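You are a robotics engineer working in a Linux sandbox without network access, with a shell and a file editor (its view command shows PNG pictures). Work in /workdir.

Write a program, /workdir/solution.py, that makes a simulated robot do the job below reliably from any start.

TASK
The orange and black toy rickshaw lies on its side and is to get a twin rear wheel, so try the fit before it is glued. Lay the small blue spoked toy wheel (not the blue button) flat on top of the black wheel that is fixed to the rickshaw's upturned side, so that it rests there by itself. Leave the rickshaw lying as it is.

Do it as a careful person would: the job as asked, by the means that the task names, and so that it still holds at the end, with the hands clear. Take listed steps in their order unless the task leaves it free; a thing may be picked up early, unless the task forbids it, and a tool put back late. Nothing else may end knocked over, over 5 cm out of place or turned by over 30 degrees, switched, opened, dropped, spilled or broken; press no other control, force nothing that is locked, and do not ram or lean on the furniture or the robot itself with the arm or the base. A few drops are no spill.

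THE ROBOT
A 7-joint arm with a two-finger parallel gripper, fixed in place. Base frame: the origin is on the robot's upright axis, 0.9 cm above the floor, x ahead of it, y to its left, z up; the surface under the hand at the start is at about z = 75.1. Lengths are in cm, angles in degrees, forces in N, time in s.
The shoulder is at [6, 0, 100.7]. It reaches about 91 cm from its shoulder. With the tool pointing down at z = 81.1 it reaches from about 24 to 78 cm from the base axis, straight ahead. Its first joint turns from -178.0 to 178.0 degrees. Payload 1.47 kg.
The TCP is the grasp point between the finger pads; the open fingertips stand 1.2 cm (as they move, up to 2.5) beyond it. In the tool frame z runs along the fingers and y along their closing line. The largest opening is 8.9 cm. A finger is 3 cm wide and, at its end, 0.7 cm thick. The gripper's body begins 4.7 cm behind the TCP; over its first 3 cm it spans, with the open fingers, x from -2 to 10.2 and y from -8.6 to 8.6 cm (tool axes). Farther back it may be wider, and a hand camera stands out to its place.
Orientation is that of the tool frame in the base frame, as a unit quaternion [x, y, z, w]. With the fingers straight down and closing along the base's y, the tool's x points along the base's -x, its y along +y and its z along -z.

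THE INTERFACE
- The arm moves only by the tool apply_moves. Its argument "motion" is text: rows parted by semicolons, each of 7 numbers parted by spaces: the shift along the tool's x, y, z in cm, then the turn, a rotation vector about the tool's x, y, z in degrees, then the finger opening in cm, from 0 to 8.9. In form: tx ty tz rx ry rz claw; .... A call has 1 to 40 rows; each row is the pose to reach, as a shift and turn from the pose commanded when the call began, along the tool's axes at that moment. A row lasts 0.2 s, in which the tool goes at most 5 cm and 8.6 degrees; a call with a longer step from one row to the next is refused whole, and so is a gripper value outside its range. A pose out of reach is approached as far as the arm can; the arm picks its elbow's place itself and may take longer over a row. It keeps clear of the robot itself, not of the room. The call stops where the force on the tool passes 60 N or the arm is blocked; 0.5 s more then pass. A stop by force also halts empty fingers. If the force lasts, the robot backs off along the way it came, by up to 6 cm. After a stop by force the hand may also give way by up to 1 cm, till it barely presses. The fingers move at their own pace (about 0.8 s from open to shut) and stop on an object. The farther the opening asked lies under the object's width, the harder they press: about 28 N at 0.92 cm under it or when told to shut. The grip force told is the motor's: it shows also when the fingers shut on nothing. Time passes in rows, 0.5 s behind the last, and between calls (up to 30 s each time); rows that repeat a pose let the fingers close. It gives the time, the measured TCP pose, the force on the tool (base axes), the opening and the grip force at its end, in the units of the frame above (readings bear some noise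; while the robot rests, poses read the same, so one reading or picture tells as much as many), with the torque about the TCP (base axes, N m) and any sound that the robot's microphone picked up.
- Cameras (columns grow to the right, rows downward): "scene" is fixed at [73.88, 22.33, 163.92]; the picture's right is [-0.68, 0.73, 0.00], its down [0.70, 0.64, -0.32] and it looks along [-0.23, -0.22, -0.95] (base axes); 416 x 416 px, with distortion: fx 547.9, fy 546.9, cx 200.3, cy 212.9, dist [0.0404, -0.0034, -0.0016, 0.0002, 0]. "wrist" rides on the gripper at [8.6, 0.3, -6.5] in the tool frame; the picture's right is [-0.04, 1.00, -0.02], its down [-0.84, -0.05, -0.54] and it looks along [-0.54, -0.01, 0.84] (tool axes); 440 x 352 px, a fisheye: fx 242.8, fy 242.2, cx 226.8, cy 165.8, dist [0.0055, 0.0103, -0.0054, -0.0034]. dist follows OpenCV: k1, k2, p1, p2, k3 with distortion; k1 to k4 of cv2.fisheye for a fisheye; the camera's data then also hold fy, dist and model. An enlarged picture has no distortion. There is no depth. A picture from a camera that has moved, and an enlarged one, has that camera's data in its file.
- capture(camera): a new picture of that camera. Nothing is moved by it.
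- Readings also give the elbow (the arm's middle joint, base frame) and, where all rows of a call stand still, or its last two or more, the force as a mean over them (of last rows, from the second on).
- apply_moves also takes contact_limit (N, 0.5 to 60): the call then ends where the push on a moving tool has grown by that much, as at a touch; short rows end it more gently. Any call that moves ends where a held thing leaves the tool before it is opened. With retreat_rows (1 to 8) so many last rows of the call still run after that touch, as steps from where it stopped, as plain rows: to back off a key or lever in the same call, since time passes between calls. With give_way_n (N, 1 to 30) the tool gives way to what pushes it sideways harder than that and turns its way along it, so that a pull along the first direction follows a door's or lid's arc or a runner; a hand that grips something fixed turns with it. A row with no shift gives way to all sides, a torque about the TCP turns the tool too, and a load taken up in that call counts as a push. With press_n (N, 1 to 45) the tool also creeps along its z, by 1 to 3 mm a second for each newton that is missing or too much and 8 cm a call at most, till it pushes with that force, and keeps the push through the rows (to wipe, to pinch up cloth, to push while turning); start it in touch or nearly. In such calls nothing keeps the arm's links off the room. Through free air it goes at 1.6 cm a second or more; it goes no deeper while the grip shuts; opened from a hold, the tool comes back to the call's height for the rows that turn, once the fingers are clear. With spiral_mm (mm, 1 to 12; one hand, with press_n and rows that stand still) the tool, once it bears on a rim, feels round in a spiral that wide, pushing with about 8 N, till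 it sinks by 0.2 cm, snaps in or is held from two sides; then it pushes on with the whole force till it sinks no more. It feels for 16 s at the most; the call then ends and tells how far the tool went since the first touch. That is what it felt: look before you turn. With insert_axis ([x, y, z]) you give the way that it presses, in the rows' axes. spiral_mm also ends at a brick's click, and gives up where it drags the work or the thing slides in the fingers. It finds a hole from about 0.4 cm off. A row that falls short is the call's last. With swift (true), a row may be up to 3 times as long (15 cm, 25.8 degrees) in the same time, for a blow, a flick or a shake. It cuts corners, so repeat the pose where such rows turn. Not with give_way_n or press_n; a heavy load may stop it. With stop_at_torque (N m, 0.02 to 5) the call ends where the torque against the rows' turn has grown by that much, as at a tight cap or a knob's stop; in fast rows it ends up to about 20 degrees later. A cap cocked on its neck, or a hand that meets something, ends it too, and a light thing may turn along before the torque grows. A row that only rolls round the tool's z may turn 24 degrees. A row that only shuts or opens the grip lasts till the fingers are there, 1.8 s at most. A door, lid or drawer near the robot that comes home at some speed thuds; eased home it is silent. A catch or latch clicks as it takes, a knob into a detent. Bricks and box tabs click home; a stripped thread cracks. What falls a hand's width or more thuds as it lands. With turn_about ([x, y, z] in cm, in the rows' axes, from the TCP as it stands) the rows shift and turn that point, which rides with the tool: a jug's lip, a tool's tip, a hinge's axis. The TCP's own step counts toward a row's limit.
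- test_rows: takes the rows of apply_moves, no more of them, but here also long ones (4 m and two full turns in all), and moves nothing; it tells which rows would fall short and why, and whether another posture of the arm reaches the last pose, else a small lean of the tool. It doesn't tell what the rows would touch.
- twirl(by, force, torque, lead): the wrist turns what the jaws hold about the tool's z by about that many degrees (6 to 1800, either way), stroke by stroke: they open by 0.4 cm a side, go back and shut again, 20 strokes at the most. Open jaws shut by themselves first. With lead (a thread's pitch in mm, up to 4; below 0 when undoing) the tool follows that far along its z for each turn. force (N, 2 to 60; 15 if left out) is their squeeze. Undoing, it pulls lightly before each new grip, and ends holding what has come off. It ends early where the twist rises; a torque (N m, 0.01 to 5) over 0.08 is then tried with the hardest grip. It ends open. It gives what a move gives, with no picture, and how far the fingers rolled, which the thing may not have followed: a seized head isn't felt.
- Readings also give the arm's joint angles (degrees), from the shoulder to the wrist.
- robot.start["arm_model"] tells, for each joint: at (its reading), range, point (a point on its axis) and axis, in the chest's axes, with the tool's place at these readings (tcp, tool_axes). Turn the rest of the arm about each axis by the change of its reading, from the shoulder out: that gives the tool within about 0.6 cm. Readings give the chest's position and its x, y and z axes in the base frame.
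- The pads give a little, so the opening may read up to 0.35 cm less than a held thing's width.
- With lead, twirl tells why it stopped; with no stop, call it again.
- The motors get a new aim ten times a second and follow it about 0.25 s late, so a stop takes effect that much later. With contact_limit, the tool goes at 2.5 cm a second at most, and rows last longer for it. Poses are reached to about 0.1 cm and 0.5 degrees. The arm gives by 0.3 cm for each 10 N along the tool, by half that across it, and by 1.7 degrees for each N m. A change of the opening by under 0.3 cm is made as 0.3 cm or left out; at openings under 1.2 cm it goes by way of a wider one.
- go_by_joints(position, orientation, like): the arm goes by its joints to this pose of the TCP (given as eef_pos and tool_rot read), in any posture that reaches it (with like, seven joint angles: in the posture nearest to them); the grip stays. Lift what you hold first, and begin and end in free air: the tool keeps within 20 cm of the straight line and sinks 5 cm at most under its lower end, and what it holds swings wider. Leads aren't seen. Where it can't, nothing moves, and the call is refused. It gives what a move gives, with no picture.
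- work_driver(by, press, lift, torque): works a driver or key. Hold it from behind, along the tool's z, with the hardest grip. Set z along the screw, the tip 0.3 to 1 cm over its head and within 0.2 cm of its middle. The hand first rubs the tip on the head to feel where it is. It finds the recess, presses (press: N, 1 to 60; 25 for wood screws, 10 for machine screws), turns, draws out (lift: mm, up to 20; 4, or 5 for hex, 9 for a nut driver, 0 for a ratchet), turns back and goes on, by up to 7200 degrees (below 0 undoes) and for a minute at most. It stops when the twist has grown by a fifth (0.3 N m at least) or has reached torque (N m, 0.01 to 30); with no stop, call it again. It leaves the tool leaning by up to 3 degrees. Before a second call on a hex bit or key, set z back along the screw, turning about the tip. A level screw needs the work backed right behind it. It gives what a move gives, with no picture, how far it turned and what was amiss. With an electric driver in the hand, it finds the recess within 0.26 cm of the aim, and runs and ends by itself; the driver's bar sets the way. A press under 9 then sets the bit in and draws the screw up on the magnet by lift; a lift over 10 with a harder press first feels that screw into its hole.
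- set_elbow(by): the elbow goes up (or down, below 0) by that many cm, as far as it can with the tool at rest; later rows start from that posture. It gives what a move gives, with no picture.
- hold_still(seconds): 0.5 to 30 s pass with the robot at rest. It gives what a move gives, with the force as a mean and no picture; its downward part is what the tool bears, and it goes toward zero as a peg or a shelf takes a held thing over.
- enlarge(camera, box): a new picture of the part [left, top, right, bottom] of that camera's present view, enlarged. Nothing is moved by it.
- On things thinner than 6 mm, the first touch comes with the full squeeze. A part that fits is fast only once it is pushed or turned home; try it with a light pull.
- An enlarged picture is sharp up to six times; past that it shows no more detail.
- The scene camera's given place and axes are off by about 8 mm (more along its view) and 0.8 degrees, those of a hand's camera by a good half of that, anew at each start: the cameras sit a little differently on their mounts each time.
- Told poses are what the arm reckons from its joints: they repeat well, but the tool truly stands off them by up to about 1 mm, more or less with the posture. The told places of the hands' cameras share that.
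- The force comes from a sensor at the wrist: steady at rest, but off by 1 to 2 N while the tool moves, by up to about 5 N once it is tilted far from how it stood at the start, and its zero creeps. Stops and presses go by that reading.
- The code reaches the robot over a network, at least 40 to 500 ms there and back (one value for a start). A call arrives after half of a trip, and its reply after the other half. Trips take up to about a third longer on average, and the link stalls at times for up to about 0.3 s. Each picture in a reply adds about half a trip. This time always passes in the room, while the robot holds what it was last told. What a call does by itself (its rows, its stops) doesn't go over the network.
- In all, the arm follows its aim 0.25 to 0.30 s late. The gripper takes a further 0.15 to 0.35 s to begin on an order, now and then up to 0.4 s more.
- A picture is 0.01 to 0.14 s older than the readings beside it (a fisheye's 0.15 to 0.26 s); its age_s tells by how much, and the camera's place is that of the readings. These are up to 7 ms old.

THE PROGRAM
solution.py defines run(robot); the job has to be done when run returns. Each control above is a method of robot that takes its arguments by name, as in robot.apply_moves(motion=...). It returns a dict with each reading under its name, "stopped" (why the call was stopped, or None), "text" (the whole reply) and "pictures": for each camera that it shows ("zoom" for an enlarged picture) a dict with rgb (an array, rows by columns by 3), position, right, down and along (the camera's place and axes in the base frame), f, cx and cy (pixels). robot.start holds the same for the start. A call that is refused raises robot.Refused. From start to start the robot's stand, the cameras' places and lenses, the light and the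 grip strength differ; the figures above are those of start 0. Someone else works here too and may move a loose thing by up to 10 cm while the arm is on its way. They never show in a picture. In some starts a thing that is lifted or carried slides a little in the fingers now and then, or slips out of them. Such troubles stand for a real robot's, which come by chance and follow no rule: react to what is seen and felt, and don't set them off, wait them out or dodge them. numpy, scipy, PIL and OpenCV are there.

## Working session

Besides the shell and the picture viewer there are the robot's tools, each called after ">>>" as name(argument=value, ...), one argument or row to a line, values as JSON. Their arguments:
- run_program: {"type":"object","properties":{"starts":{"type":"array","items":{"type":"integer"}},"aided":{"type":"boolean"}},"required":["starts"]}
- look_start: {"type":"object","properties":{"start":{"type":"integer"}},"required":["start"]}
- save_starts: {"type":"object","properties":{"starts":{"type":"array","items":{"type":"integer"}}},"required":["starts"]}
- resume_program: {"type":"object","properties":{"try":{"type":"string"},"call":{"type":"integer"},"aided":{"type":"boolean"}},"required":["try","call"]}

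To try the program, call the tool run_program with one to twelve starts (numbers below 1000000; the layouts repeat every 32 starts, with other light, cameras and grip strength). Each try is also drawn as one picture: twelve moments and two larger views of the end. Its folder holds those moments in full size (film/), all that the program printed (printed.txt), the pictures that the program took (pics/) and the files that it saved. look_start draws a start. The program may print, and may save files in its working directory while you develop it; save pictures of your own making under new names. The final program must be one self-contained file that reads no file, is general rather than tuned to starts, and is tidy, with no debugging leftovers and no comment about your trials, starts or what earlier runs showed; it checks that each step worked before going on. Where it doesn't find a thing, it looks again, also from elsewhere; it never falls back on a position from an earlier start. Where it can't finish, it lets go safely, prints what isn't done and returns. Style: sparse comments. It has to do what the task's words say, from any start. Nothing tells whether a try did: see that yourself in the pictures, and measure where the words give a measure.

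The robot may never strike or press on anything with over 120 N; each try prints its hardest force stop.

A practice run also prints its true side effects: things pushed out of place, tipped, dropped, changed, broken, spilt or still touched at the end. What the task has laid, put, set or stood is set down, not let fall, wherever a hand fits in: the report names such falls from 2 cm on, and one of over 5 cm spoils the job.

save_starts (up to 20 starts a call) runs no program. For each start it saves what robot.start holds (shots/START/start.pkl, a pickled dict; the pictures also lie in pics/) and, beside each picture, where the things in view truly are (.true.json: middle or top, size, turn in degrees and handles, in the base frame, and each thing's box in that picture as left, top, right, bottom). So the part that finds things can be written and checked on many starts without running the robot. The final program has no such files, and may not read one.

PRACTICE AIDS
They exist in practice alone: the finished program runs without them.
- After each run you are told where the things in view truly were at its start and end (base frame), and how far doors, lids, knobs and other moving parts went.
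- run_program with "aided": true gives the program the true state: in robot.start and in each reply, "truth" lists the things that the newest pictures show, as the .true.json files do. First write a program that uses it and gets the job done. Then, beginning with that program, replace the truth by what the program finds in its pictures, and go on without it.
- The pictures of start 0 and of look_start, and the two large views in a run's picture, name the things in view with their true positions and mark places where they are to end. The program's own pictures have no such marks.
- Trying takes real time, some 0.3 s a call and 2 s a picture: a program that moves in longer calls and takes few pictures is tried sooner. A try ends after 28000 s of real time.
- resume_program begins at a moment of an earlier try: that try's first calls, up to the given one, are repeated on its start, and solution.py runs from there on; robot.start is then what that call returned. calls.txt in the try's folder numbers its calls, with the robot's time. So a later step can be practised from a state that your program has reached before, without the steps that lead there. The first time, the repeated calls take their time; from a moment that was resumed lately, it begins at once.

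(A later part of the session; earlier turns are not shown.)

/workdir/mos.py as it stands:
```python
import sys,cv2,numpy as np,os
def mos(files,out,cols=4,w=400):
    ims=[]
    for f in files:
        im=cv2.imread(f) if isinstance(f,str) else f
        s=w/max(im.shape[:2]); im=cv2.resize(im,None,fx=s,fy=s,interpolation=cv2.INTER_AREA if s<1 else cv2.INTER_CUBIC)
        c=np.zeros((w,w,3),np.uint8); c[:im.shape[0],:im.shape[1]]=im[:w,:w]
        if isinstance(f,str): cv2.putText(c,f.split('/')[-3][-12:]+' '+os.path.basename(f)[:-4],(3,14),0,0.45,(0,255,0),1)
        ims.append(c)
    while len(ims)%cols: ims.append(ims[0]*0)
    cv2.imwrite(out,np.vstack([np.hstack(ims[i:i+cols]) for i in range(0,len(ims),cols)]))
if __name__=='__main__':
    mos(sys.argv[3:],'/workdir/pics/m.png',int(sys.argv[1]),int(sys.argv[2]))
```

View /workdir/pics/m.png

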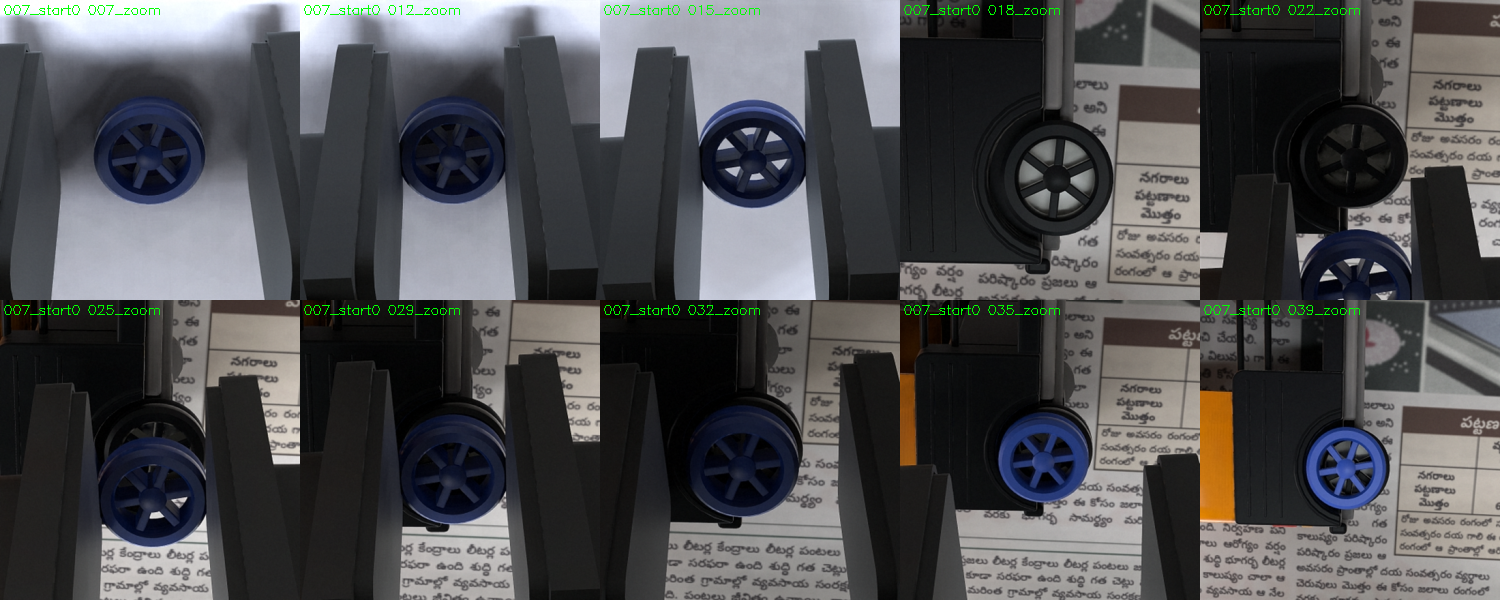

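```bash
cd /workdir; cat > vis.py <<'E'
"""Lay the blue spoked toy wheel flat on the black wheel of the rickshaw that lies on its side."""
import cv2
import numpy as np
from scipy import ndimage, signal
from scipy.optimize import least_squares
from scipy.spatial.transform import Rotation

UP = np.array([0.0, 0.0, 1.0])
SHOULDER = np.array([6.0, 0.0, 100.7])
ROUGH_TABLE = 76.0                # only aims the first looks; heights are measured
WHEEL_R, WHEEL_T = 0.85, 0.55
RICKSHAW_H = 5.0
TIP_Z, TIP_X = 2.55, 1.55         # corner of a nearly shut fingertip, tool frame


def unit(v):
    return v / np.linalg.norm(v, axis=-1, keepdims=True)


def turn(rotvec):
    return Rotation.from_rotvec(rotvec).as_matrix()


def level_distance(a, b):
    return float(np.hypot(a[0] - b[0], a[1] - b[1]))


class View:
    """A picture with its camera; shift and twist correct the told camera pose (base axes)."""

    def __init__(self, picture, shift=(0, 0, 0), twist=(0, 0, 0)):
        self.rgb = np.asarray(picture["rgb"], np.float32)
        self.pos = np.asarray(picture["position"], float) + shift
        self.axes = turn(twist) @ np.column_stack([picture[k] for k in ("right", "down", "along")])
        self.focal = np.array([picture["f"], picture.get("fy") or picture["f"]])
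        self.middle = np.array([picture["cx"], picture["cy"]])
        self.size = np.array(self.rgb.shape[1::-1])
        self.model = picture.get("model")
        self.dist = np.asarray(picture["dist"], float) if self.model else None

    def project(self, points):
        c = (np.asarray(points, float) - self.pos) @ self.axes
        if self.model == "fisheye":
            r = np.maximum(np.hypot(c[..., :1], c[..., 1:2]), 1e-9)
            a = np.arctan2(r, c[..., 2:])
            bend = np.polyval([*self.dist[::-1], 1], np.minimum(a, 1.3) ** 2)
            return c[..., :2] / r * a * bend * self.focal + self.middle
        xy = c[..., :2] / np.maximum(c[..., 2:], 1e-3)
        if self.model:
            r2 = np.minimum((xy ** 2).sum(-1, keepdims=True), 1.0)
            xy = xy * (1 + self.dist[0] * r2 + self.dist[1] * r2 ** 2)
        return xy * self.focal + self.middle

    def ray(self, pixels):
        xy = (np.asarray(pixels, float) - self.middle) / self.focal
        seen = r = np.maximum(np.linalg.norm(xy, axis=-1, keepdims=True), 1e-9)
        if self.model:
            terms = self.dist[:4] if self.model == "fisheye" else self.dist[:2]
            for _ in range(6):
                r = seen / np.polyval([*terms[::-1], 1], r ** 2)
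        angle = r if self.model == "fisheye" else np.arctan(r)
        return np.concatenate([xy / seen * np.sin(angle), np.cos(angle)], -1) @ self.axes.T

    def on_level(self, pixels, z):
        d = self.ray(pixels)
        return self.pos + d * (z - self.pos[2]) / np.minimum(d[..., 2:], -1e-3)

    def shows(self, point, margin=4):
        pixel = self.project(point)
        return bool(np.all(pixel > margin) and np.all(pixel < self.size - margin))

    def plan(self, centre, half, step):
        """The level square round centre as seen from above, and the place of each of its pixels."""
        span = np.arange(-half, half + step / 2, step)
        x, y = np.meshgrid(span, span)
        places = centre + np.stack([x, y, 0 * x], -1)
        pixels = self.project(places).astype(np.float32)
        stride = np.linalg.norm(np.diff(pixels[len(span) // 2], axis=0), axis=1).mean()
        source = cv2.GaussianBlur(self.rgb, (0, 0), max(0.3, 0.45 * stride))
        return cv2.remap(source, pixels, None, cv2.INTER_LINEAR, borderMode=cv2.BORDER_REPLICATE), places


def balanced(rgb):
    """The picture with the colour cast of its bright, dull parts (table, paper) taken out."""
    pixels = rgb[::3, ::3].reshape(-1, 3)
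    top = pixels.max(1)
    dull = (pixels.min(1) > 0.55 * top) & (top < 250) & (top > 0.4 * np.percentile(top, 90))
    if dull.sum() < 50:
        return rgb
    cast = np.median(pixels[dull] / pixels[dull].mean(1, keepdims=True), axis=0)
    return rgb / cast


def blueness(rgb):
    return np.log((rgb[..., 2] + 6) / (np.maximum(rgb[..., 0], rgb[..., 1]) + 6))


def blobs(mask, least):
    """The pixels (column, row) of each patch of the mask."""
    labels, _ = ndimage.label(mask, np.ones((3, 3)))
    for number, box in enumerate(ndimage.find_objects(labels), 1):
        rows, columns = np.nonzero(labels[box] == number)
        if len(rows) >= least:
            yield np.column_stack([columns + box[1].start, rows + box[0].start])


def blue_spots(view, table):
    """Blue patches of about the wheel's size, as (score, place)."""
    blue = blueness(cv2.GaussianBlur(balanced(view.rgb), (0, 0), 0.8))
    found = []
    for pixels in blobs(blue > 0.17, 8):
        place = view.on_level(pixels.mean(0), table + WHEEL_T / 2)
        rays = view.ray(pixels) * np.linalg.norm(place - view.pos)
        narrow, wide = 4 * np.sqrt(np.abs(np.linalg.eigvalsh(np.cov(rays.T))[1:]))
        strength = np.percentile(blue[pixels[:, 1], pixels[:, 0]], 75)
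        if 1.0 < wide < 3.2 and narrow > 0.3 * wide and strength > 0.22:
            misfit = np.log(wide / (2 * WHEEL_R)) / 0.3
            found.append((min(strength, 0.5) * np.sqrt(narrow / wide) / (1 + misfit ** 2), place))
    return found


def orange_mask(rgb):
    hue, saturation, value = cv2.split(cv2.cvtColor(cv2.GaussianBlur(rgb, (0, 0), 0.8), cv2.COLOR_RGB2HSV))
    return (hue > 19) & (hue < 40) & (saturation > 0.68) & (value > 40)


def orange_bodies(view, table):
    """Orange patches of about the rickshaw's size with black beside them, as (score, place)."""
    rgb = balanced(view.rgb)
    value = rgb.max(2)
    dark = value < 0.3 * np.percentile(value, 75)
    found = []
    for pixels in blobs(ndimage.binary_closing(orange_mask(rgb), iterations=2), 25):
        place = view.on_level(pixels.mean(0), table + 0.7 * RICKSHAW_H)
        scale = view.focal[0] / np.linalg.norm(place - view.pos)
        area = len(pixels) / scale ** 2
        if not 4 < area < 70:
            continue
        patch = np.zeros(dark.shape, bool)
        patch[pixels[:, 1], pixels[:, 0]] = True
        gap = cv2.distanceTransform((~patch).astype(np.uint8), cv2.DIST_L2, 3) / scale
        beside = (gap > 0.5) & (gap < 3.0)
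        if not beside.any():
            continue
        black = (dark & beside).sum() / scale ** 2
        coloured = ((rgb.min(2) < 0.5 * value) & ~dark)[beside].mean()
        if black > 3:
            found.append((min(area / 12, 1) * min(black / 12, 1) / (1 + 20 * coloured), place))
    return found


def spokes(view, centre, half, allowed=None):
    """The best six-spoked pattern on the level of centre, as (score, place)."""
    step = 0.03
    image, places = view.plan(centre, half + 0.6, step)
    grey = np.sqrt(cv2.GaussianBlur(image, (0, 0), 0.8).mean(2).astype(float) + 2)
    span = np.arange(-20, 21) * step
    x, y = np.meshgrid(span, span)
    ring = np.clip((0.15 - np.abs(np.hypot(x, y) - 0.37)) / 0.06, 0, 1)
    ring /= ring.sum()
    wave = signal.fftconvolve(grey, ring * np.exp(6j * np.arctan2(y, x)), "valid")
    spread = signal.fftconvolve(grey ** 2, ring, "valid") - signal.fftconvolve(grey, ring, "valid") ** 2
    score = np.abs(wave) * np.sqrt(2 / (np.abs(spread) + 0.01))
    places = places[20:-20, 20:-20]
    inner = score if allowed is None else score * allowed(places)
    row, column = np.array(np.unravel_index(inner[1:-1, 1:-1].argmax(), np.array(score.shape) - 2)) + 1
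    place = places[row, column].copy()
    for axis, (a, b, c) in enumerate((score[row, column - 1:column + 2], score[row - 1:row + 2, column])):
        place[axis] += step * np.clip((a - c) / min(2 * (a - 2 * b + c), -1e-9), -1, 1)
    return inner[row, column], place


AROUND = np.linspace(0, 2 * np.pi, 48, endpoint=False)
NORMALS = np.column_stack([np.cos(AROUND), np.sin(AROUND)])
TYRE = np.vstack([np.column_stack([WHEEL_R * r * NORMALS, np.full(len(NORMALS), WHEEL_T * z)])
                  for r, z in ((0.86, -0.5), (1.0, -0.28), (1.0, 0.28), (0.86, 0.5))])


def blue_outline(view, guess):
    """How far the blue patch nearest to guess extends along each of NORMALS, in pixels."""
    radius = WHEEL_R * view.focal[0] / np.linalg.norm(guess - view.pos)
    blue = blueness(cv2.GaussianBlur(balanced(view.rgb), (0, 0), 1.2))
    if (blue > 0.25).sum() < 0.5 * radius ** 2:
        return None
    level = np.clip(0.5 * np.median(blue[blue > 0.25]), 0.17, 0.33)
    patches = list(blobs(ndimage.binary_opening(blue > level, iterations=2), 0.6 * radius ** 2))
    if not patches:
        return None
    pixels = min(patches, key=lambda p: np.linalg.norm(p.mean(0) - view.project(guess)))
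    if np.any(pixels.min(0) == 0) or np.any(pixels.max(0) == view.size - 1):
        return None
    return (cv2.convexHull(pixels.astype(np.int32))[:, 0] @ NORMALS.T).max(0)


def fit_wheel(view, outline, guess, scale=1.0, tilt=None):
    """Centre, misfit (cm) and axis of the wheel with that outline; it lies flat unless a tilt to start from is given."""
    def pose(x):
        return turn([*x[3:], 0]) if tilt is not None else np.eye(3)

    def error(x):
        pixels = view.project(x[:3] + scale * TYRE @ pose(x).T)
        return (pixels @ NORMALS.T).max(0) - outline

    fit = least_squares(error, [*guess, *(() if tilt is None else tilt)], loss="soft_l1", x_scale="jac")
    misfit = np.sqrt(np.mean(fit.fun ** 2)) * np.linalg.norm(fit.x[:3] - view.pos) / view.focal[0]
    return fit.x[:3], misfit, pose(fit.x)[:, 2]
E
cat > t3.py <<'E'
import pickle,json,numpy as np,glob
from vis import *
np.set_printoptions(precision=2,suppress=True,linewidth=200)
def load(f):
    p=json.load(open(f[:-4]+'.json'));p['rgb']=cv2.imread(f)[...,::-1];return View(p)
if __name__=='__main__':
  for i in range(32):
    s=pickle.load(open(f'shots/{i}/start.pkl','rb'))
    W=[np.array(t['centre']) for t in json.load(open(f'shots/{i}/pics/000_scene.true.json'))['things'] if t['name']=='toy wheel']
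    B=min(W,key=lambda w:np.hypot(*w[:2]));K=max(W,key=lambda w:w[2])
    o=f'{i:2d} '
    for c in ('scene','wrist'):
        v=View(s['pictures'][c])
        ok=lambda l:sorted([a for a in l if 20<level_distance(a[1],SHOULDER)<92],key=lambda a:-a[0])[:3]
        o+=' B '+' '.join('%.2f/%.0f'%(a,level_distance(p,B)) for a,p in ok(blue_spots(v,76))).ljust(22)
        o+=' R '+' '.join('%.2f/%.0f'%(a,level_distance(p,K)) for a,p in ok(orange_bodies(v,76))).ljust(22)+'|'
    print(o)
  for f,g in [('005_start0/pics/003',[51.8,8.9,75.4]),('005_start0/pics/007',[51.8,8.9,75.4]),('005_start0/pics/010',[51.8,8.9,75.4]),('007_start0/pics/007',[51.8,8.9,75.4]),('007_start0/pics/012',[51.8,8.9,75.4]),('007_start0/pics/015',[51.8,8.9,78.4]),('007_start0/pics/025',[82,10,81.1]),('007_start0/pics/029',[82,10,80.4]),('007_start0/pics/035',[82.1,10.2,80.4]),('007_start0/pics/039',[82.1,10.2,80.4])]:
    v=load(f'runs/{f}_zoom.png');g=np.array(g);o=blue_outline(v,g)
    a=fit_wheel(v,o,g);b=fit_wheel(v,o,g,tilt=(0,0));print(f,a[0]-g,'%.3f'%a[1],b[0]-g,'%.3f'%b[1],b[2])
  for f in ['005_start0/pics/019','005_start0/pics/022','005_start0/pics/033','005_start0/pics/035','007_start0/pics/018','007_start0/pics/022']:
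    v=load(f'runs/{f}_zoom.png');g=np.array([82,10,80.1]);a=spokes(v,g,3);print(f,a,spokes(v,g,5,lambda p:np.linalg.norm(p-a[1],axis=-1)>.8)[0])
E
python3 t3.py
```

```text
 0  B 0.31/1 0.07/35         R 1.00/3 0.05/28        | B 0.43/1                 R 0.50/6 0.19/25        |
 1  B 0.32/1 0.16/38         R 0.91/5 0.04/23 0.04/28| B 0.43/2                 R 0.77/5 0.05/35 0.05/30|
 2  B 0.35/1                 R 0.94/5                | B 0.26/0 0.10/50         R 0.69/4 0.14/27        |
 3  B 0.43/1 0.33/37 0.30/42 R 1.00/7 0.11/25 0.03/73| B 0.41/0                 R 0.70/4 0.10/23 0.07/28|
 4  B 0.30/1 0.26/43 0.23/36 R 0.98/4 0.06/25        | B 0.43/0 0.19/37 0.10/43 R 0.78/4 0.09/30 0.03/24|
 5  B 0.45/0                 R 0.37/5 0.26/7         | B 0.48/1 0.15/39         R 0.70/6 0.12/26        |
 6  B 0.31/42 0.21/1 0.12/36 R 0.92/4 0.09/33 0.05/24| B 0.44/2                 R 0.43/3 0.13/28        |
 7  B 0.37/1                 R 1.00/4                | B 0.30/1                 R 0.77/4                |
 8  B 0.22/43 0.20/1 0.16/36 R 0.90/4 0.07/29 0.05/23| B 0.39/1 0.17/39         R 0.67/5 0.15/26        |
 9  B 0.35/1 0.33/44 0.10/36 R 0.98/6 0.06/23 0.03/28| B 0.27/1                 R 0.76/4                |
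10  B 0.37/1 0.15/36         R 0.99/4 0.09/29 0.03/24| B 0.32/1                 R 0.78/5 0.18/28        |
11  B 0.27/35 0.19/1         R 0.99/4 0.03/23        | B 0.29/38 0.21/1         R 0.84/3 0.05/31 0.03/24|
12  B 0.33/1 0.31/42 0.08/35 R 0.99/5 0.04/23 0.04/28| B 0.43/1 0.29/38         R 0.83/6 0.11/32 0.06/24|
13  B 0.30/0                 R 1.00/5 0.10/33        | B 0.34/37 0.24/1         R 0.69/5 0.07/31 0.03/24|
14  B 0.44/2 0.35/38 0.29/43 R 0.98/8 0.11/25        | B 0.29/38 0.26/1         R 0.75/4 0.13/30 0.02/23|
15  B 0.33/1 0.30/42 0.20/36 R 0.96/4 0.13/32 0.03/24| B 0.46/1 0.17/41         R 0.49/6 0.05/24        |
16  B 0.37/1                 R 1.00/6                | B 0.47/0                 R 0.66/4 0.18/27        |
17  B 0.46/2 0.42/36 0.35/42 R 1.00/7 0.12/27 0.04/26| B 0.45/1                 R 0.45/5 0.21/25        |
18  B 0.37/43 0.23/1 0.19/38 R 0.93/4 0.13/29 0.04/23| B 0.46/1 0.32/36 0.07/41 R 0.05/29 0.02/24       |
19  B 0.48/1 0.22/35         R 1.00/4 0.06/29 0.03/23| B 0.46/0 0.25/38         R 0.11/31 0.03/24       |
20  B 0.35/1 0.33/36 0.23/38 R 1.00/3 0.05/25        | B 0.41/0 0.33/39         R 0.76/4 0.07/24 0.07/30|
21  B 0.42/1                 R 0.69/4                | B 0.45/0                 R 0.59/5 0.18/27        |
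22  B 0.44/2 0.25/41 0.10/35 R 0.84/4 0.04/24 0.04/30| B 0.38/3 0.23/36         R 0.80/2 0.04/33 0.03/26|
23  B 0.33/0 0.28/34         R 1.00/5                | B 0.34/1 0.09/51         R 0.62/3 0.11/30        |
24  B 0.47/0                 R 0.42/5 0.18/8         | B 0.37/0 0.23/40         R 0.71/4 0.11/26        |
25  B 0.27/2 0.05/43         R 0.67/7 0.14/28        | B 0.39/1                 R 0.64/3 0.09/30 0.05/24|
26  B 0.43/1 0.06/31         R 0.95/4                | B 0.41/2 0.21/42         R 0.11/26               |
27  B 0.38/1                 R                       | B 0.45/0                 R 0.15/27               |
28  B 0.41/2 0.32/41 0.09/35 R 0.74/6 0.06/27 0.03/22| B 0.39/2 0.17/40         R 0.07/30 0.03/24       |
29  B 0.45/1 0.27/40         R 0.60/6 0.14/25 0.04/72| B 0.45/0 0.23/39 0.09/43 R 0.64/4 0.09/30 0.02/24|
30  B 0.36/35 0.32/1         R 1.00/5 0.05/23 0.04/34| B 0.32/38 0.30/0 0.06/49 R 0.64/3 0.18/33 0.02/24|
31  B 0.33/45 0.30/2 0.28/39 R 0.93/4 0.05/30 0.04/24| B 0.39/1 0.37/39         R 0.79/3                |
005_start0/pics/003 [-0.27 -0.1  -0.36] 0.005 [-0.26 -0.1  -0.31] 0.004 [-0.11  0.02  0.99]
005_start0/pics/007 [-0.26 -0.05 -0.22] 0.005 [-0.2  -0.04 -0.11] 0.010 [0.33 0.05 0.94]
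005_start0/pics/010 [-0.25 -0.   -0.2 ] 0.007 [-0.29 -0.01 -0.29] 0.005 [ 0.05 -0.01  1.  ]
007_start0/pics/007 [-0.22 -0.01 -0.22] 0.011 [-0.29 -0.02 -0.34] 0.007 [0.07 0.02 1.  ]
007_start0/pics/012 [-0.22 -0.06 -0.22] 0.016 [-0.3  -0.08 -0.38] 0.014 [0.06 0.02 1.  ]
007_start0/pics/015 [-0.29 -0.08 -0.28] 0.015 [-0.39 -0.09 -0.44] 0.011 [0.07 0.02 1.  ]
007_start0/pics/025 [-0.1   0.   -0.03] 0.049 [-0.01  0.03  0.1 ] 0.042 [-0.02  0.12  0.99]
007_start0/pics/029 [-0.13 -0.01 -0.03] 0.018 [-0.2  -0.02 -0.16] 0.013 [ 0.09 -0.05  1.  ]
007_start0/pics/035 [ 0.05 -0.02  0.34] 0.017 [-0.01 -0.02  0.18] 0.018 [0.34 0.21 0.92]
007_start0/pics/039 [-0.21 -0.04  0.93] 0.019 [-0.21 -0.04  0.91] 0.019 [0.4  0.09 0.91]
005_start0/pics/019 (np.float64(0.8641575455689393), array([81.74,  9.92, 80.1 ])) 0.6982356278026203
005_start0/pics/022 (np.float64(0.8961805160196283), array([81.81,  9.92, 80.1 ])) 0.612865046610298
005_start0/pics/033 (np.float64(0.7549898569313515), array([81.96,  9.91, 80.1 ])) 0.6360967959219421
005_start0/pics/035 (np.float64(0.7556771619514914), array([81.95,  9.93, 80.1 ])) 0.5803331115333287
007_start0/pics/018 (np.float64(0.9148822521200002), array([81.8 ,  9.94, 80.1 ])) 0.5070138101604003
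007_start0/pics/022 (np.float64(0.8164371973808644), array([81.88,  9.93, 80.1 ])) 0.4498654393538134
```

```bash
cd /workdir; python3 - <<'E'
s=open('vis.py').read()
a=s.index('def blue_spots');b=s.index('def orange_mask')
s=s[:a]+'''def surroundings(shape, pixels, near, far):
    """Mask of what lies between near and far pixels from a patch."""
    outside = np.ones(shape[:2], np.uint8)
    outside[pixels[:, 1], pixels[:, 0]] = 0
    gap = cv2.distanceTransform(outside, cv2.DIST_L2, 3)
    return (gap > near) & (gap < max(far, near + 2))


def coloured_share(pixels):
    return np.mean(pixels.min(1) + 10 < 0.55 * (pixels.max(1) + 10))


def blue_spots(view, table):
    """Blue patches of about the wheel's size, as (score, place)."""
    rgb = balanced(view.rgb)
    blue = blueness(cv2.GaussianBlur(rgb, (0, 0), 0.8))
    found = []
    for pixels in blobs(blue > 0.17, 8):
        place = view.on_level(pixels.mean(0), table + WHEEL_T / 2)
        distance = np.linalg.norm(place - view.pos)
        narrow, wide = 4 * distance * np.sqrt(np.abs(np.linalg.eigvalsh(np.cov(view.ray(pixels).T))[1:]))
        strength = np.percentile(blue[pixels[:, 1], pixels[:, 0]], 75)
        if 1.0 < wide < 3.2 and narrow > 0.25 * wide and strength > 0.22:
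            misfit = np.log(wide / (2 * WHEEL_R)) / 0.3
            clutter = coloured_share(rgb[surroundings(rgb.shape, pixels, 2, 2.5 * view.focal[0] / distance)])
            found.append((min(2 * strength, 1) / (1 + misfit ** 2) / (1 + 20 * clutter), place))
    return found


'''+s[b:]
a=s.index('        patch = np.zeros(dark.shape');b=s.index('def spokes')
s=s[:a]+'''        beside = surroundings(rgb.shape, pixels, 0.5 * scale, 3.0 * scale)
        black = dark[beside].sum() / scale ** 2
        if black > 3:
            found.append((min(area / 12, 1) * min(black / 12, 1) / (1 + 20 * coloured_share(rgb[beside])), place))
    return found


'''+s[b:]
a=s.index('def spokes');b=s.index('AROUND =')
s=s[:a]+'''def spokes(view, centre, half, allowed=None):
    """The best six-spoked pattern on the level of centre, as (score, place)."""
    step, pad = 0.03, 20
    image, places = view.plan(centre, half + pad * step, step)
    grey = np.sqrt(cv2.GaussianBlur(image, (0, 0), 0.8).mean(2).astype(float) + 2)
    span = np.arange(-pad, pad + 1) * step
    x, y = np.meshgrid(span, span)
    angle = np.arctan2(y, x)
    ring = np.clip((0.15 - np.abs(np.hypot(x, y) - 0.37)) / 0.06, 0, 1)
    waves = []
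    for sector in np.arange(6) * np.pi / 3:
        weight = ring * np.maximum(np.cos(angle - sector), 0) ** 2
        weight /= weight.sum()
        kernel = weight * np.exp(6j * angle)
        mean, square, wave = (signal.fftconvolve(a, k, "valid") for a, k in
                              ((grey, weight), (grey ** 2, weight), (grey, kernel)))
        waves.append((wave - mean * kernel.sum()) * np.sqrt(2 / (np.abs(square - mean ** 2) + 0.01)))
    whole = np.mean(waves, 0)
    strength = np.abs(whole)
    score = (strength + np.real(np.array(waves) * np.conj(whole)).min(0) / (strength + 1e-9)) / 2
    places = places[pad:-pad, pad:-pad]
    if allowed is not None:
        score = score * allowed(places)
    best = np.unravel_index(score.argmax(), score.shape)
    weight = np.maximum(strength - 0.7 * strength[best], 0) + 1e-9
    weight *= np.linalg.norm(places - places[best], axis=-1) < 0.15
    return score[best], np.tensordot(weight, places, 2) / weight.sum()


'''+s[b:]
a=s.index('    blue = blueness(cv2.GaussianBlur(balanced(view.rgb), (0, 0), 1.2))');b=s.index('    if not patches')
s=s[:a]+'''    rgb = cv2.GaussianBlur(balanced(view.rgb), (0, 0), 1.2)
    blue = blueness(rgb)
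    if (blue > 0.25).sum() < 0.5 * radius ** 2:
        return None
    level = np.clip(0.35 * np.median(blue[blue > 0.25]), 0.15, 0.25)
    chroma = rgb[..., 2] - rgb[..., :2].mean(2)
    mask = (blue > level) & (chroma > 0.45 * ndimage.maximum_filter(chroma, 9))
    patches = list(blobs(ndimage.binary_closing(ndimage.binary_opening(mask, iterations=2), iterations=3),
                         0.6 * radius ** 2))
'''+s[b:]
s=s.replace("np.any(pixels.min(0) == 0) or np.any(pixels.max(0) == view.size - 1)","np.any(pixels.min(0) < 4) or np.any(pixels.max(0) > view.size - 5)")
open('vis.py','w').write(s)
E
python3 t3.py | awk 'NR>32 || NR%4==3'
```

```text
 2  B 0.73/1                 R 0.41/5                | B 0.52/0 0.26/50         R 0.47/4 0.13/27        |
 6  B 0.44/1 0.12/42 0.03/36 R 0.80/4 0.09/33 0.05/24| B 0.98/2                 R 0.30/3 0.12/28        |
10  B 0.80/1 0.03/36         R 0.97/4 0.08/29 0.03/36| B 0.67/1                 R 0.57/5 0.18/28        |
14  B 0.97/2 0.26/43 0.05/38 R 0.89/8 0.10/25        | B 0.55/1 0.06/38         R 0.51/4 0.12/30 0.02/23|
18  B 0.48/1 0.20/43 0.05/38 R 0.88/4 0.13/29 0.04/23| B 0.98/1 0.06/36 0.03/41 R 0.05/29 0.02/24       |
22  B 0.97/2 0.12/41 0.02/35 R 0.75/4 0.04/24 0.04/30| B 0.83/3 0.06/36         R 0.66/2 0.04/33 0.03/26|
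26  B 0.98/1 0.02/31         R 0.75/4                | B 0.91/2 0.06/42         R 0.11/26               |
30  B 0.66/1 0.09/35         R 1.00/5 0.04/23 0.04/34| B 0.61/0 0.19/49 0.09/38 R 0.47/3 0.18/33 0.02/24|
005_start0/pics/003 [-0.21 -0.09 -0.08] 0.005 [-0.17 -0.08  0.11] 0.004 [0.13 0.02 0.99]
005_start0/pics/007 [-0.2  -0.04 -0.07] 0.004 [-0.15 -0.03  0.01] 0.009 [0.33 0.05 0.94]
005_start0/pics/010 [-0.21  0.   -0.12] 0.004 [-0.23 -0.   -0.16] 0.003 [ 0.03 -0.01  1.  ]
007_start0/pics/007 [-0.2  -0.01 -0.17] 0.008 [-0.25 -0.02 -0.25] 0.005 [0.05 0.01 1.  ]
007_start0/pics/012 [-0.17 -0.04 -0.13] 0.017 [-0.2  -0.05 -0.19] 0.017 [0.02 0.01 1.  ]
007_start0/pics/015 [-0.24 -0.07 -0.19] 0.015 [-0.32 -0.08 -0.34] 0.011 [0.07 0.02 1.  ]
007_start0/pics/025 [0.91 0.13 1.5 ] 0.089 [1.15 0.15 2.01] 0.035 [-0.34 -0.1   0.93]
007_start0/pics/029 [0.98 0.13 1.64] 0.089 [1.23 0.16 2.16] 0.035 [-0.34 -0.1   0.93]
007_start0/pics/035 [-0.12 -0.06 -0.02] 0.005 [-0.17 -0.06 -0.15] 0.007 [ 0.45 -0.14  0.88]
007_start0/pics/039 [-0.25 -0.06  0.05] 0.003 [-0.26 -0.05 -0.05] 0.005 [-0.34  0.01 -0.94]
005_start0/pics/019 (np.float64(0.8609252202806821), array([81.74,  9.92, 80.1 ])) 0.6510715967858347
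005_start0/pics/022 (np.float64(0.9017968386101816), array([81.81,  9.92, 80.1 ])) 0.5546623973297709
005_start0/pics/033 (np.float64(0.6927844223724473), array([81.96,  9.91, 80.1 ])) 0.6037299122163968
005_start0/pics/035 (np.float64(0.7132005141703124), array([81.96,  9.93, 80.1 ])) 0.5411673400541606
007_start0/pics/018 (np.float64(0.9119919326048118), array([81.8 ,  9.94, 80.1 ])) 0.45612122022748514
007_start0/pics/022 (np.float64(0.7967099666655701), array([81.88,  9.93, 80.1 ])) 0.36663268366583907
```

```bash
cd /workdir; python3 - <<'E'
s=open('vis.py').read()
s=s.replace("weight = ring * np.maximum(np.cos(angle - sector), 0) ** 2","weight = ring * np.maximum(np.cos(angle - sector) - 0.7, 0)")
a=s.index('    mask = (blue > level) &');b=s.index('def fit_wheel')
s=s[:a]+'''    patches = list(blobs(ndimage.binary_opening(blue > level, iterations=2), 0.6 * radius ** 2))
    if not patches:
        return None
    pixels = min(patches, key=lambda p: np.linalg.norm(p.mean(0) - view.project(guess)))
    solid = (chroma > 0.45 * ndimage.maximum_filter(chroma, 9))[pixels[:, 1], pixels[:, 0]]
    chroma = chroma[pixels[:, 1], pixels[:, 0]]
    pixels = pixels[solid & (chroma > 0.25 * np.median(chroma))]
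    if len(pixels) < 10 or np.any(pixels.min(0) < 4) or np.any(pixels.max(0) > view.size - 5):
        return None
    return (cv2.convexHull(pixels.astype(np.int32))[:, 0] @ NORMALS.T).max(0)


'''+s[b:]
open('vis.py','w').write(s)
E
python3 t3.py | awk 'NR>32'
```

```text
005_start0/pics/003 [-0.21 -0.09 -0.08] 0.005 [-0.17 -0.08  0.11] 0.004 [0.13 0.02 0.99]
005_start0/pics/007 [-0.2  -0.04 -0.07] 0.004 [-0.14 -0.03  0.04] 0.010 [0.33 0.05 0.94]
005_start0/pics/010 [-0.21  0.   -0.12] 0.004 [-0.23 -0.   -0.16] 0.003 [ 0.03 -0.01  1.  ]
007_start0/pics/007 [-0.2  -0.01 -0.16] 0.008 [-0.24 -0.01 -0.25] 0.005 [0.04 0.01 1.  ]
007_start0/pics/012 [-0.17 -0.04 -0.13] 0.016 [-0.2  -0.05 -0.19] 0.016 [0.02 0.01 1.  ]
007_start0/pics/015 [-0.24 -0.07 -0.2 ] 0.014 [-0.33 -0.08 -0.35] 0.010 [0.07 0.02 1.  ]
007_start0/pics/025 [0.91 0.13 1.5 ] 0.085 [1.16 0.16 2.01] 0.035 [-0.33 -0.09  0.94]
007_start0/pics/029 [0.98 0.13 1.64] 0.089 [1.23 0.16 2.16] 0.035 [-0.34 -0.1   0.93]
007_start0/pics/035 [-0.12 -0.05 -0.01] 0.005 [-0.17 -0.06 -0.15] 0.007 [ 0.44 -0.15  0.88]
007_start0/pics/039 [-0.25 -0.06  0.05] 0.003 [-0.26 -0.05 -0.05] 0.005 [-0.34  0.01 -0.94]
005_start0/pics/019 (np.float64(0.870946570077154), array([81.74,  9.92, 80.1 ])) 0.6520004577474079
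005_start0/pics/022 (np.float64(0.9164730525874126), array([81.81,  9.92, 80.1 ])) 0.6017826927970387
005_start0/pics/033 (np.float64(0.6887842119410024), array([81.96,  9.91, 80.1 ])) 0.6312298151105853
005_start0/pics/035 (np.float64(0.7065291642811429), array([81.95,  9.93, 80.1 ])) 0.5684394669484614
007_start0/pics/018 (np.float64(0.9239352507307518), array([81.8 ,  9.94, 80.1 ])) 0.4111402055648161
007_start0/pics/022 (np.float64(0.7986557160423823), array([81.88,  9.93, 80.1 ])) 0.3826033736409322
```

```bash
cd /workdir; cat > t4.py <<'E'
from t3 import *
from mos import mos
ims=[]
for f in ['005_start0/pics/019','005_start0/pics/033']:
    v=load(f'runs/{f}_zoom.png');g=np.array([82,10,80.1]);a=spokes(v,g,3);b=spokes(v,g,5,lambda p:np.linalg.norm(p-a[1],axis=-1)>.8)
    im,pl=v.plan(g,5.6,.03);im=np.ascontiguousarray(im[...,::-1].astype(np.uint8));cv2.circle(im,tuple(((b[1]-pl[0,0])[:2]/.03).astype(int)),20,(0,0,255));ims.append(im)
v=load('runs/007_start0/pics/029_zoom.png');rgb=cv2.GaussianBlur(balanced(v.rgb),(0,0),1.2)
print(v.rgb[0,0]/balanced(v.rgb)[0,0])
g3=lambda a:np.repeat(np.clip(a,0,255).astype(np.uint8)[...,None],3,2)
ims+=[g3(blueness(rgb)*300),g3((rgb[...,2]-rgb[...,:2].mean(2))*6)]
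mos(ims,'pics/m.png',4,360)
E
python3 t4.py
```

```text
[1.02 1.   0.98]
```

View /workdir/pics/m.png

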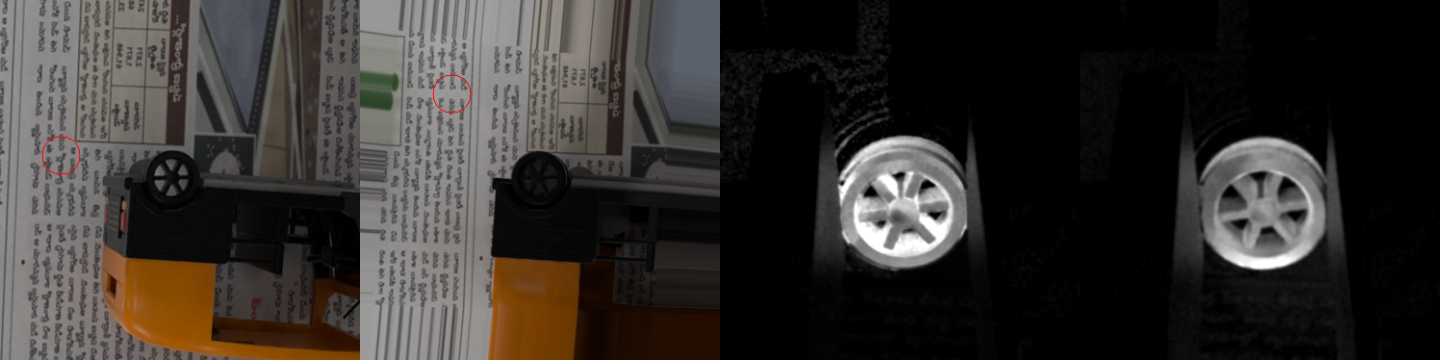

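```bash
cd /workdir; python3 - <<'E'
s=open('vis.py').read()
s=s.replace('''    places = places[pad:-pad, pad:-pad]
''','''    tyre = np.abs(np.hypot(x, y) - 0.68) < 0.07
    shade = signal.fftconvolve(grey ** 2, tyre / tyre.sum(), "valid") / np.percentile(view.rgb.mean(2) + 2, 85)
    score *= np.clip((palest - shade) / 0.15, 0, 1)
    places = places[pad:-pad, pad:-pad]
''').replace("step, pad = 0.03, 20","step, pad = 0.03, 25").replace("def spokes(view, centre, half, allowed=None):","def spokes(view, centre, half, palest=0.6, allowed=None):").replace("The best six-spoked pattern on the level of centre","The best pattern of six spokes in a dark tyre on the level of centre")
a=s.index('def blue_outline')
s=s[:a]+'''def blue_outline(view, guess):
    """Pixels on the edge of the blue patch nearest to guess, or None."""
    radius = WHEEL_R * view.focal[0] / np.linalg.norm(guess - view.pos)
    rgb = cv2.GaussianBlur(balanced(view.rgb), (0, 0), 1.2)
    blue = blueness(rgb)
    chroma = rgb[..., 2] - rgb[..., :2].mean(2)
    sure = (blue > 0.25) & (chroma > 8)
    if sure.sum() < 0.5 * radius ** 2:
        return None
    level = np.clip(0.4 * np.percentile(blue[sure], 75), 0.15, 0.3)
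    mask = (blue > level) & (chroma > 0.35 * np.percentile(chroma[sure], 75))
    mask = ndimage.binary_fill_holes(ndimage.binary_closing(mask, iterations=4))
    disc = cv2.getStructuringElement(cv2.MORPH_ELLIPSE, (2 * int(0.25 * radius) + 1,) * 2)
    patches = list(blobs(cv2.morphologyEx(mask.astype(np.uint8), cv2.MORPH_OPEN, disc), 0.8 * radius ** 2))
    if not patches:
        return None
    pixels = min(patches, key=lambda p: np.linalg.norm(p.mean(0) - view.project(guess)))
    if np.any(pixels.min(0) < 6) or np.any(pixels.max(0) > view.size - 7):
        return None
    middle = pixels.mean(0)
    extent = ((pixels - middle) @ NORMALS.T).max(0)
    rough = (extent / np.maximum(NORMALS @ NORMALS.T, 1e-3)).min(1)
    lines = middle + (rough[:, None] + np.arange(-20, 20, 0.25))[..., None] * NORMALS[:, None]
    profile = ndimage.map_coordinates(chroma, [lines[..., 1], lines[..., 0]], order=1, mode="nearest")
    profile = np.maximum.accumulate(profile[:, ::-1], 1)[:, ::-1]
    fall = ndimage.gaussian_filter1d(profile, 4, axis=1, order=1).argmin(1)
    return lines[np.arange(len(lines)), fall]


def fit_wheel(view, outline, guess, scale=1.0, tilt=None):
    """Centre, misfit (cm) and axis of the wheel with that outline; flat unless a first tilt is given."""
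    def pose(x):
        return np.eye(3) if tilt is None else turn([*x[3:], 0])

    def error(x):
        extent = (view.project(x[:3] + scale * TYRE @ pose(x).T) @ NORMALS.T).max(0)
        return (outline @ NORMALS.T - extent).max(1)

    distance = np.linalg.norm(guess - view.pos)
    first = [*(view.pos + distance * view.ray(outline.mean(0))), *(() if tilt is None else tilt)]
    fit = least_squares(error, least_squares(error, first, loss="soft_l1").x, loss="cauchy")
    return fit.x[:3], np.percentile(np.abs(fit.fun), 75) * distance / view.focal[0], pose(fit.x)[:, 2]
'''
open('vis.py','w').write(s)
E
python3 t3.py | awk 'NR>32'
```

```text
005_start0/pics/003 [-0.24 -0.1  -0.19] 0.005 [-0.23 -0.1  -0.17] 0.004 [-0.08 -0.02  1.  ]
005_start0/pics/007 [-0.2  -0.04 -0.07] 0.003 [-0.21 -0.04 -0.11] 0.003 [ 0.03 -0.    1.  ]
005_start0/pics/010 [-0.21 -0.   -0.12] 0.004 [-0.23 -0.01 -0.17] 0.003 [ 0.03 -0.01  1.  ]
007_start0/pics/007 [-0.18 -0.   -0.13] 0.005 [-0.22 -0.01 -0.2 ] 0.004 [0.03 0.   1.  ]
007_start0/pics/012 [-0.17 -0.05 -0.12] 0.063 [-0.25 -0.06 -0.27] 0.052 [0.06 0.01 1.  ]
007_start0/pics/015 [-0.17 -0.05 -0.07] 0.013 [-0.25 -0.07 -0.2 ] 0.006 [0.05 0.02 1.  ]
007_start0/pics/025 [-0.18 -0.03 -0.12] 0.036 [-0.3  -0.04 -0.33] 0.023 [ 0.08 -0.    1.  ]
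007_start0/pics/029 [-0.16 -0.03 -0.07] 0.045 [-0.31 -0.05 -0.32] 0.030 [ 0.1  -0.02  0.99]
007_start0/pics/035 [-0.12 -0.06 -0.03] 0.005 [-0.14 -0.06 -0.08] 0.003 [0.04 0.   1.  ]
007_start0/pics/039 [-0.25 -0.06  0.  ] 0.002 [-0.25 -0.06  0.  ] 0.001 [0.01 0.02 1.  ]Traceback (most recent call last):
  File "/workdir/t3.py", line 22, in <module>
    v=load(f'runs/{f}_zoom.png');g=np.array([82,10,80.1]);a=spokes(v,g,3);print(f,a,spokes(v,g,5,lambda p:np.linalg.norm(p-a[1],axis=-1)>.8)[0])
                                                                                    ~~~~~~^^^^^^^^^^^^^^^^^^^^^^^^^^^^^^^^^^^^^^^^^^^^^^^^^^
  File "/workdir/vis.py", line 182, in spokes
    score *= np.clip((palest - shade) / 0.15, 0, 1)
                      ~~~~~~~^~~~~~~
TypeError: unsupported operand type(s) for -: 'function' and 'float'
```

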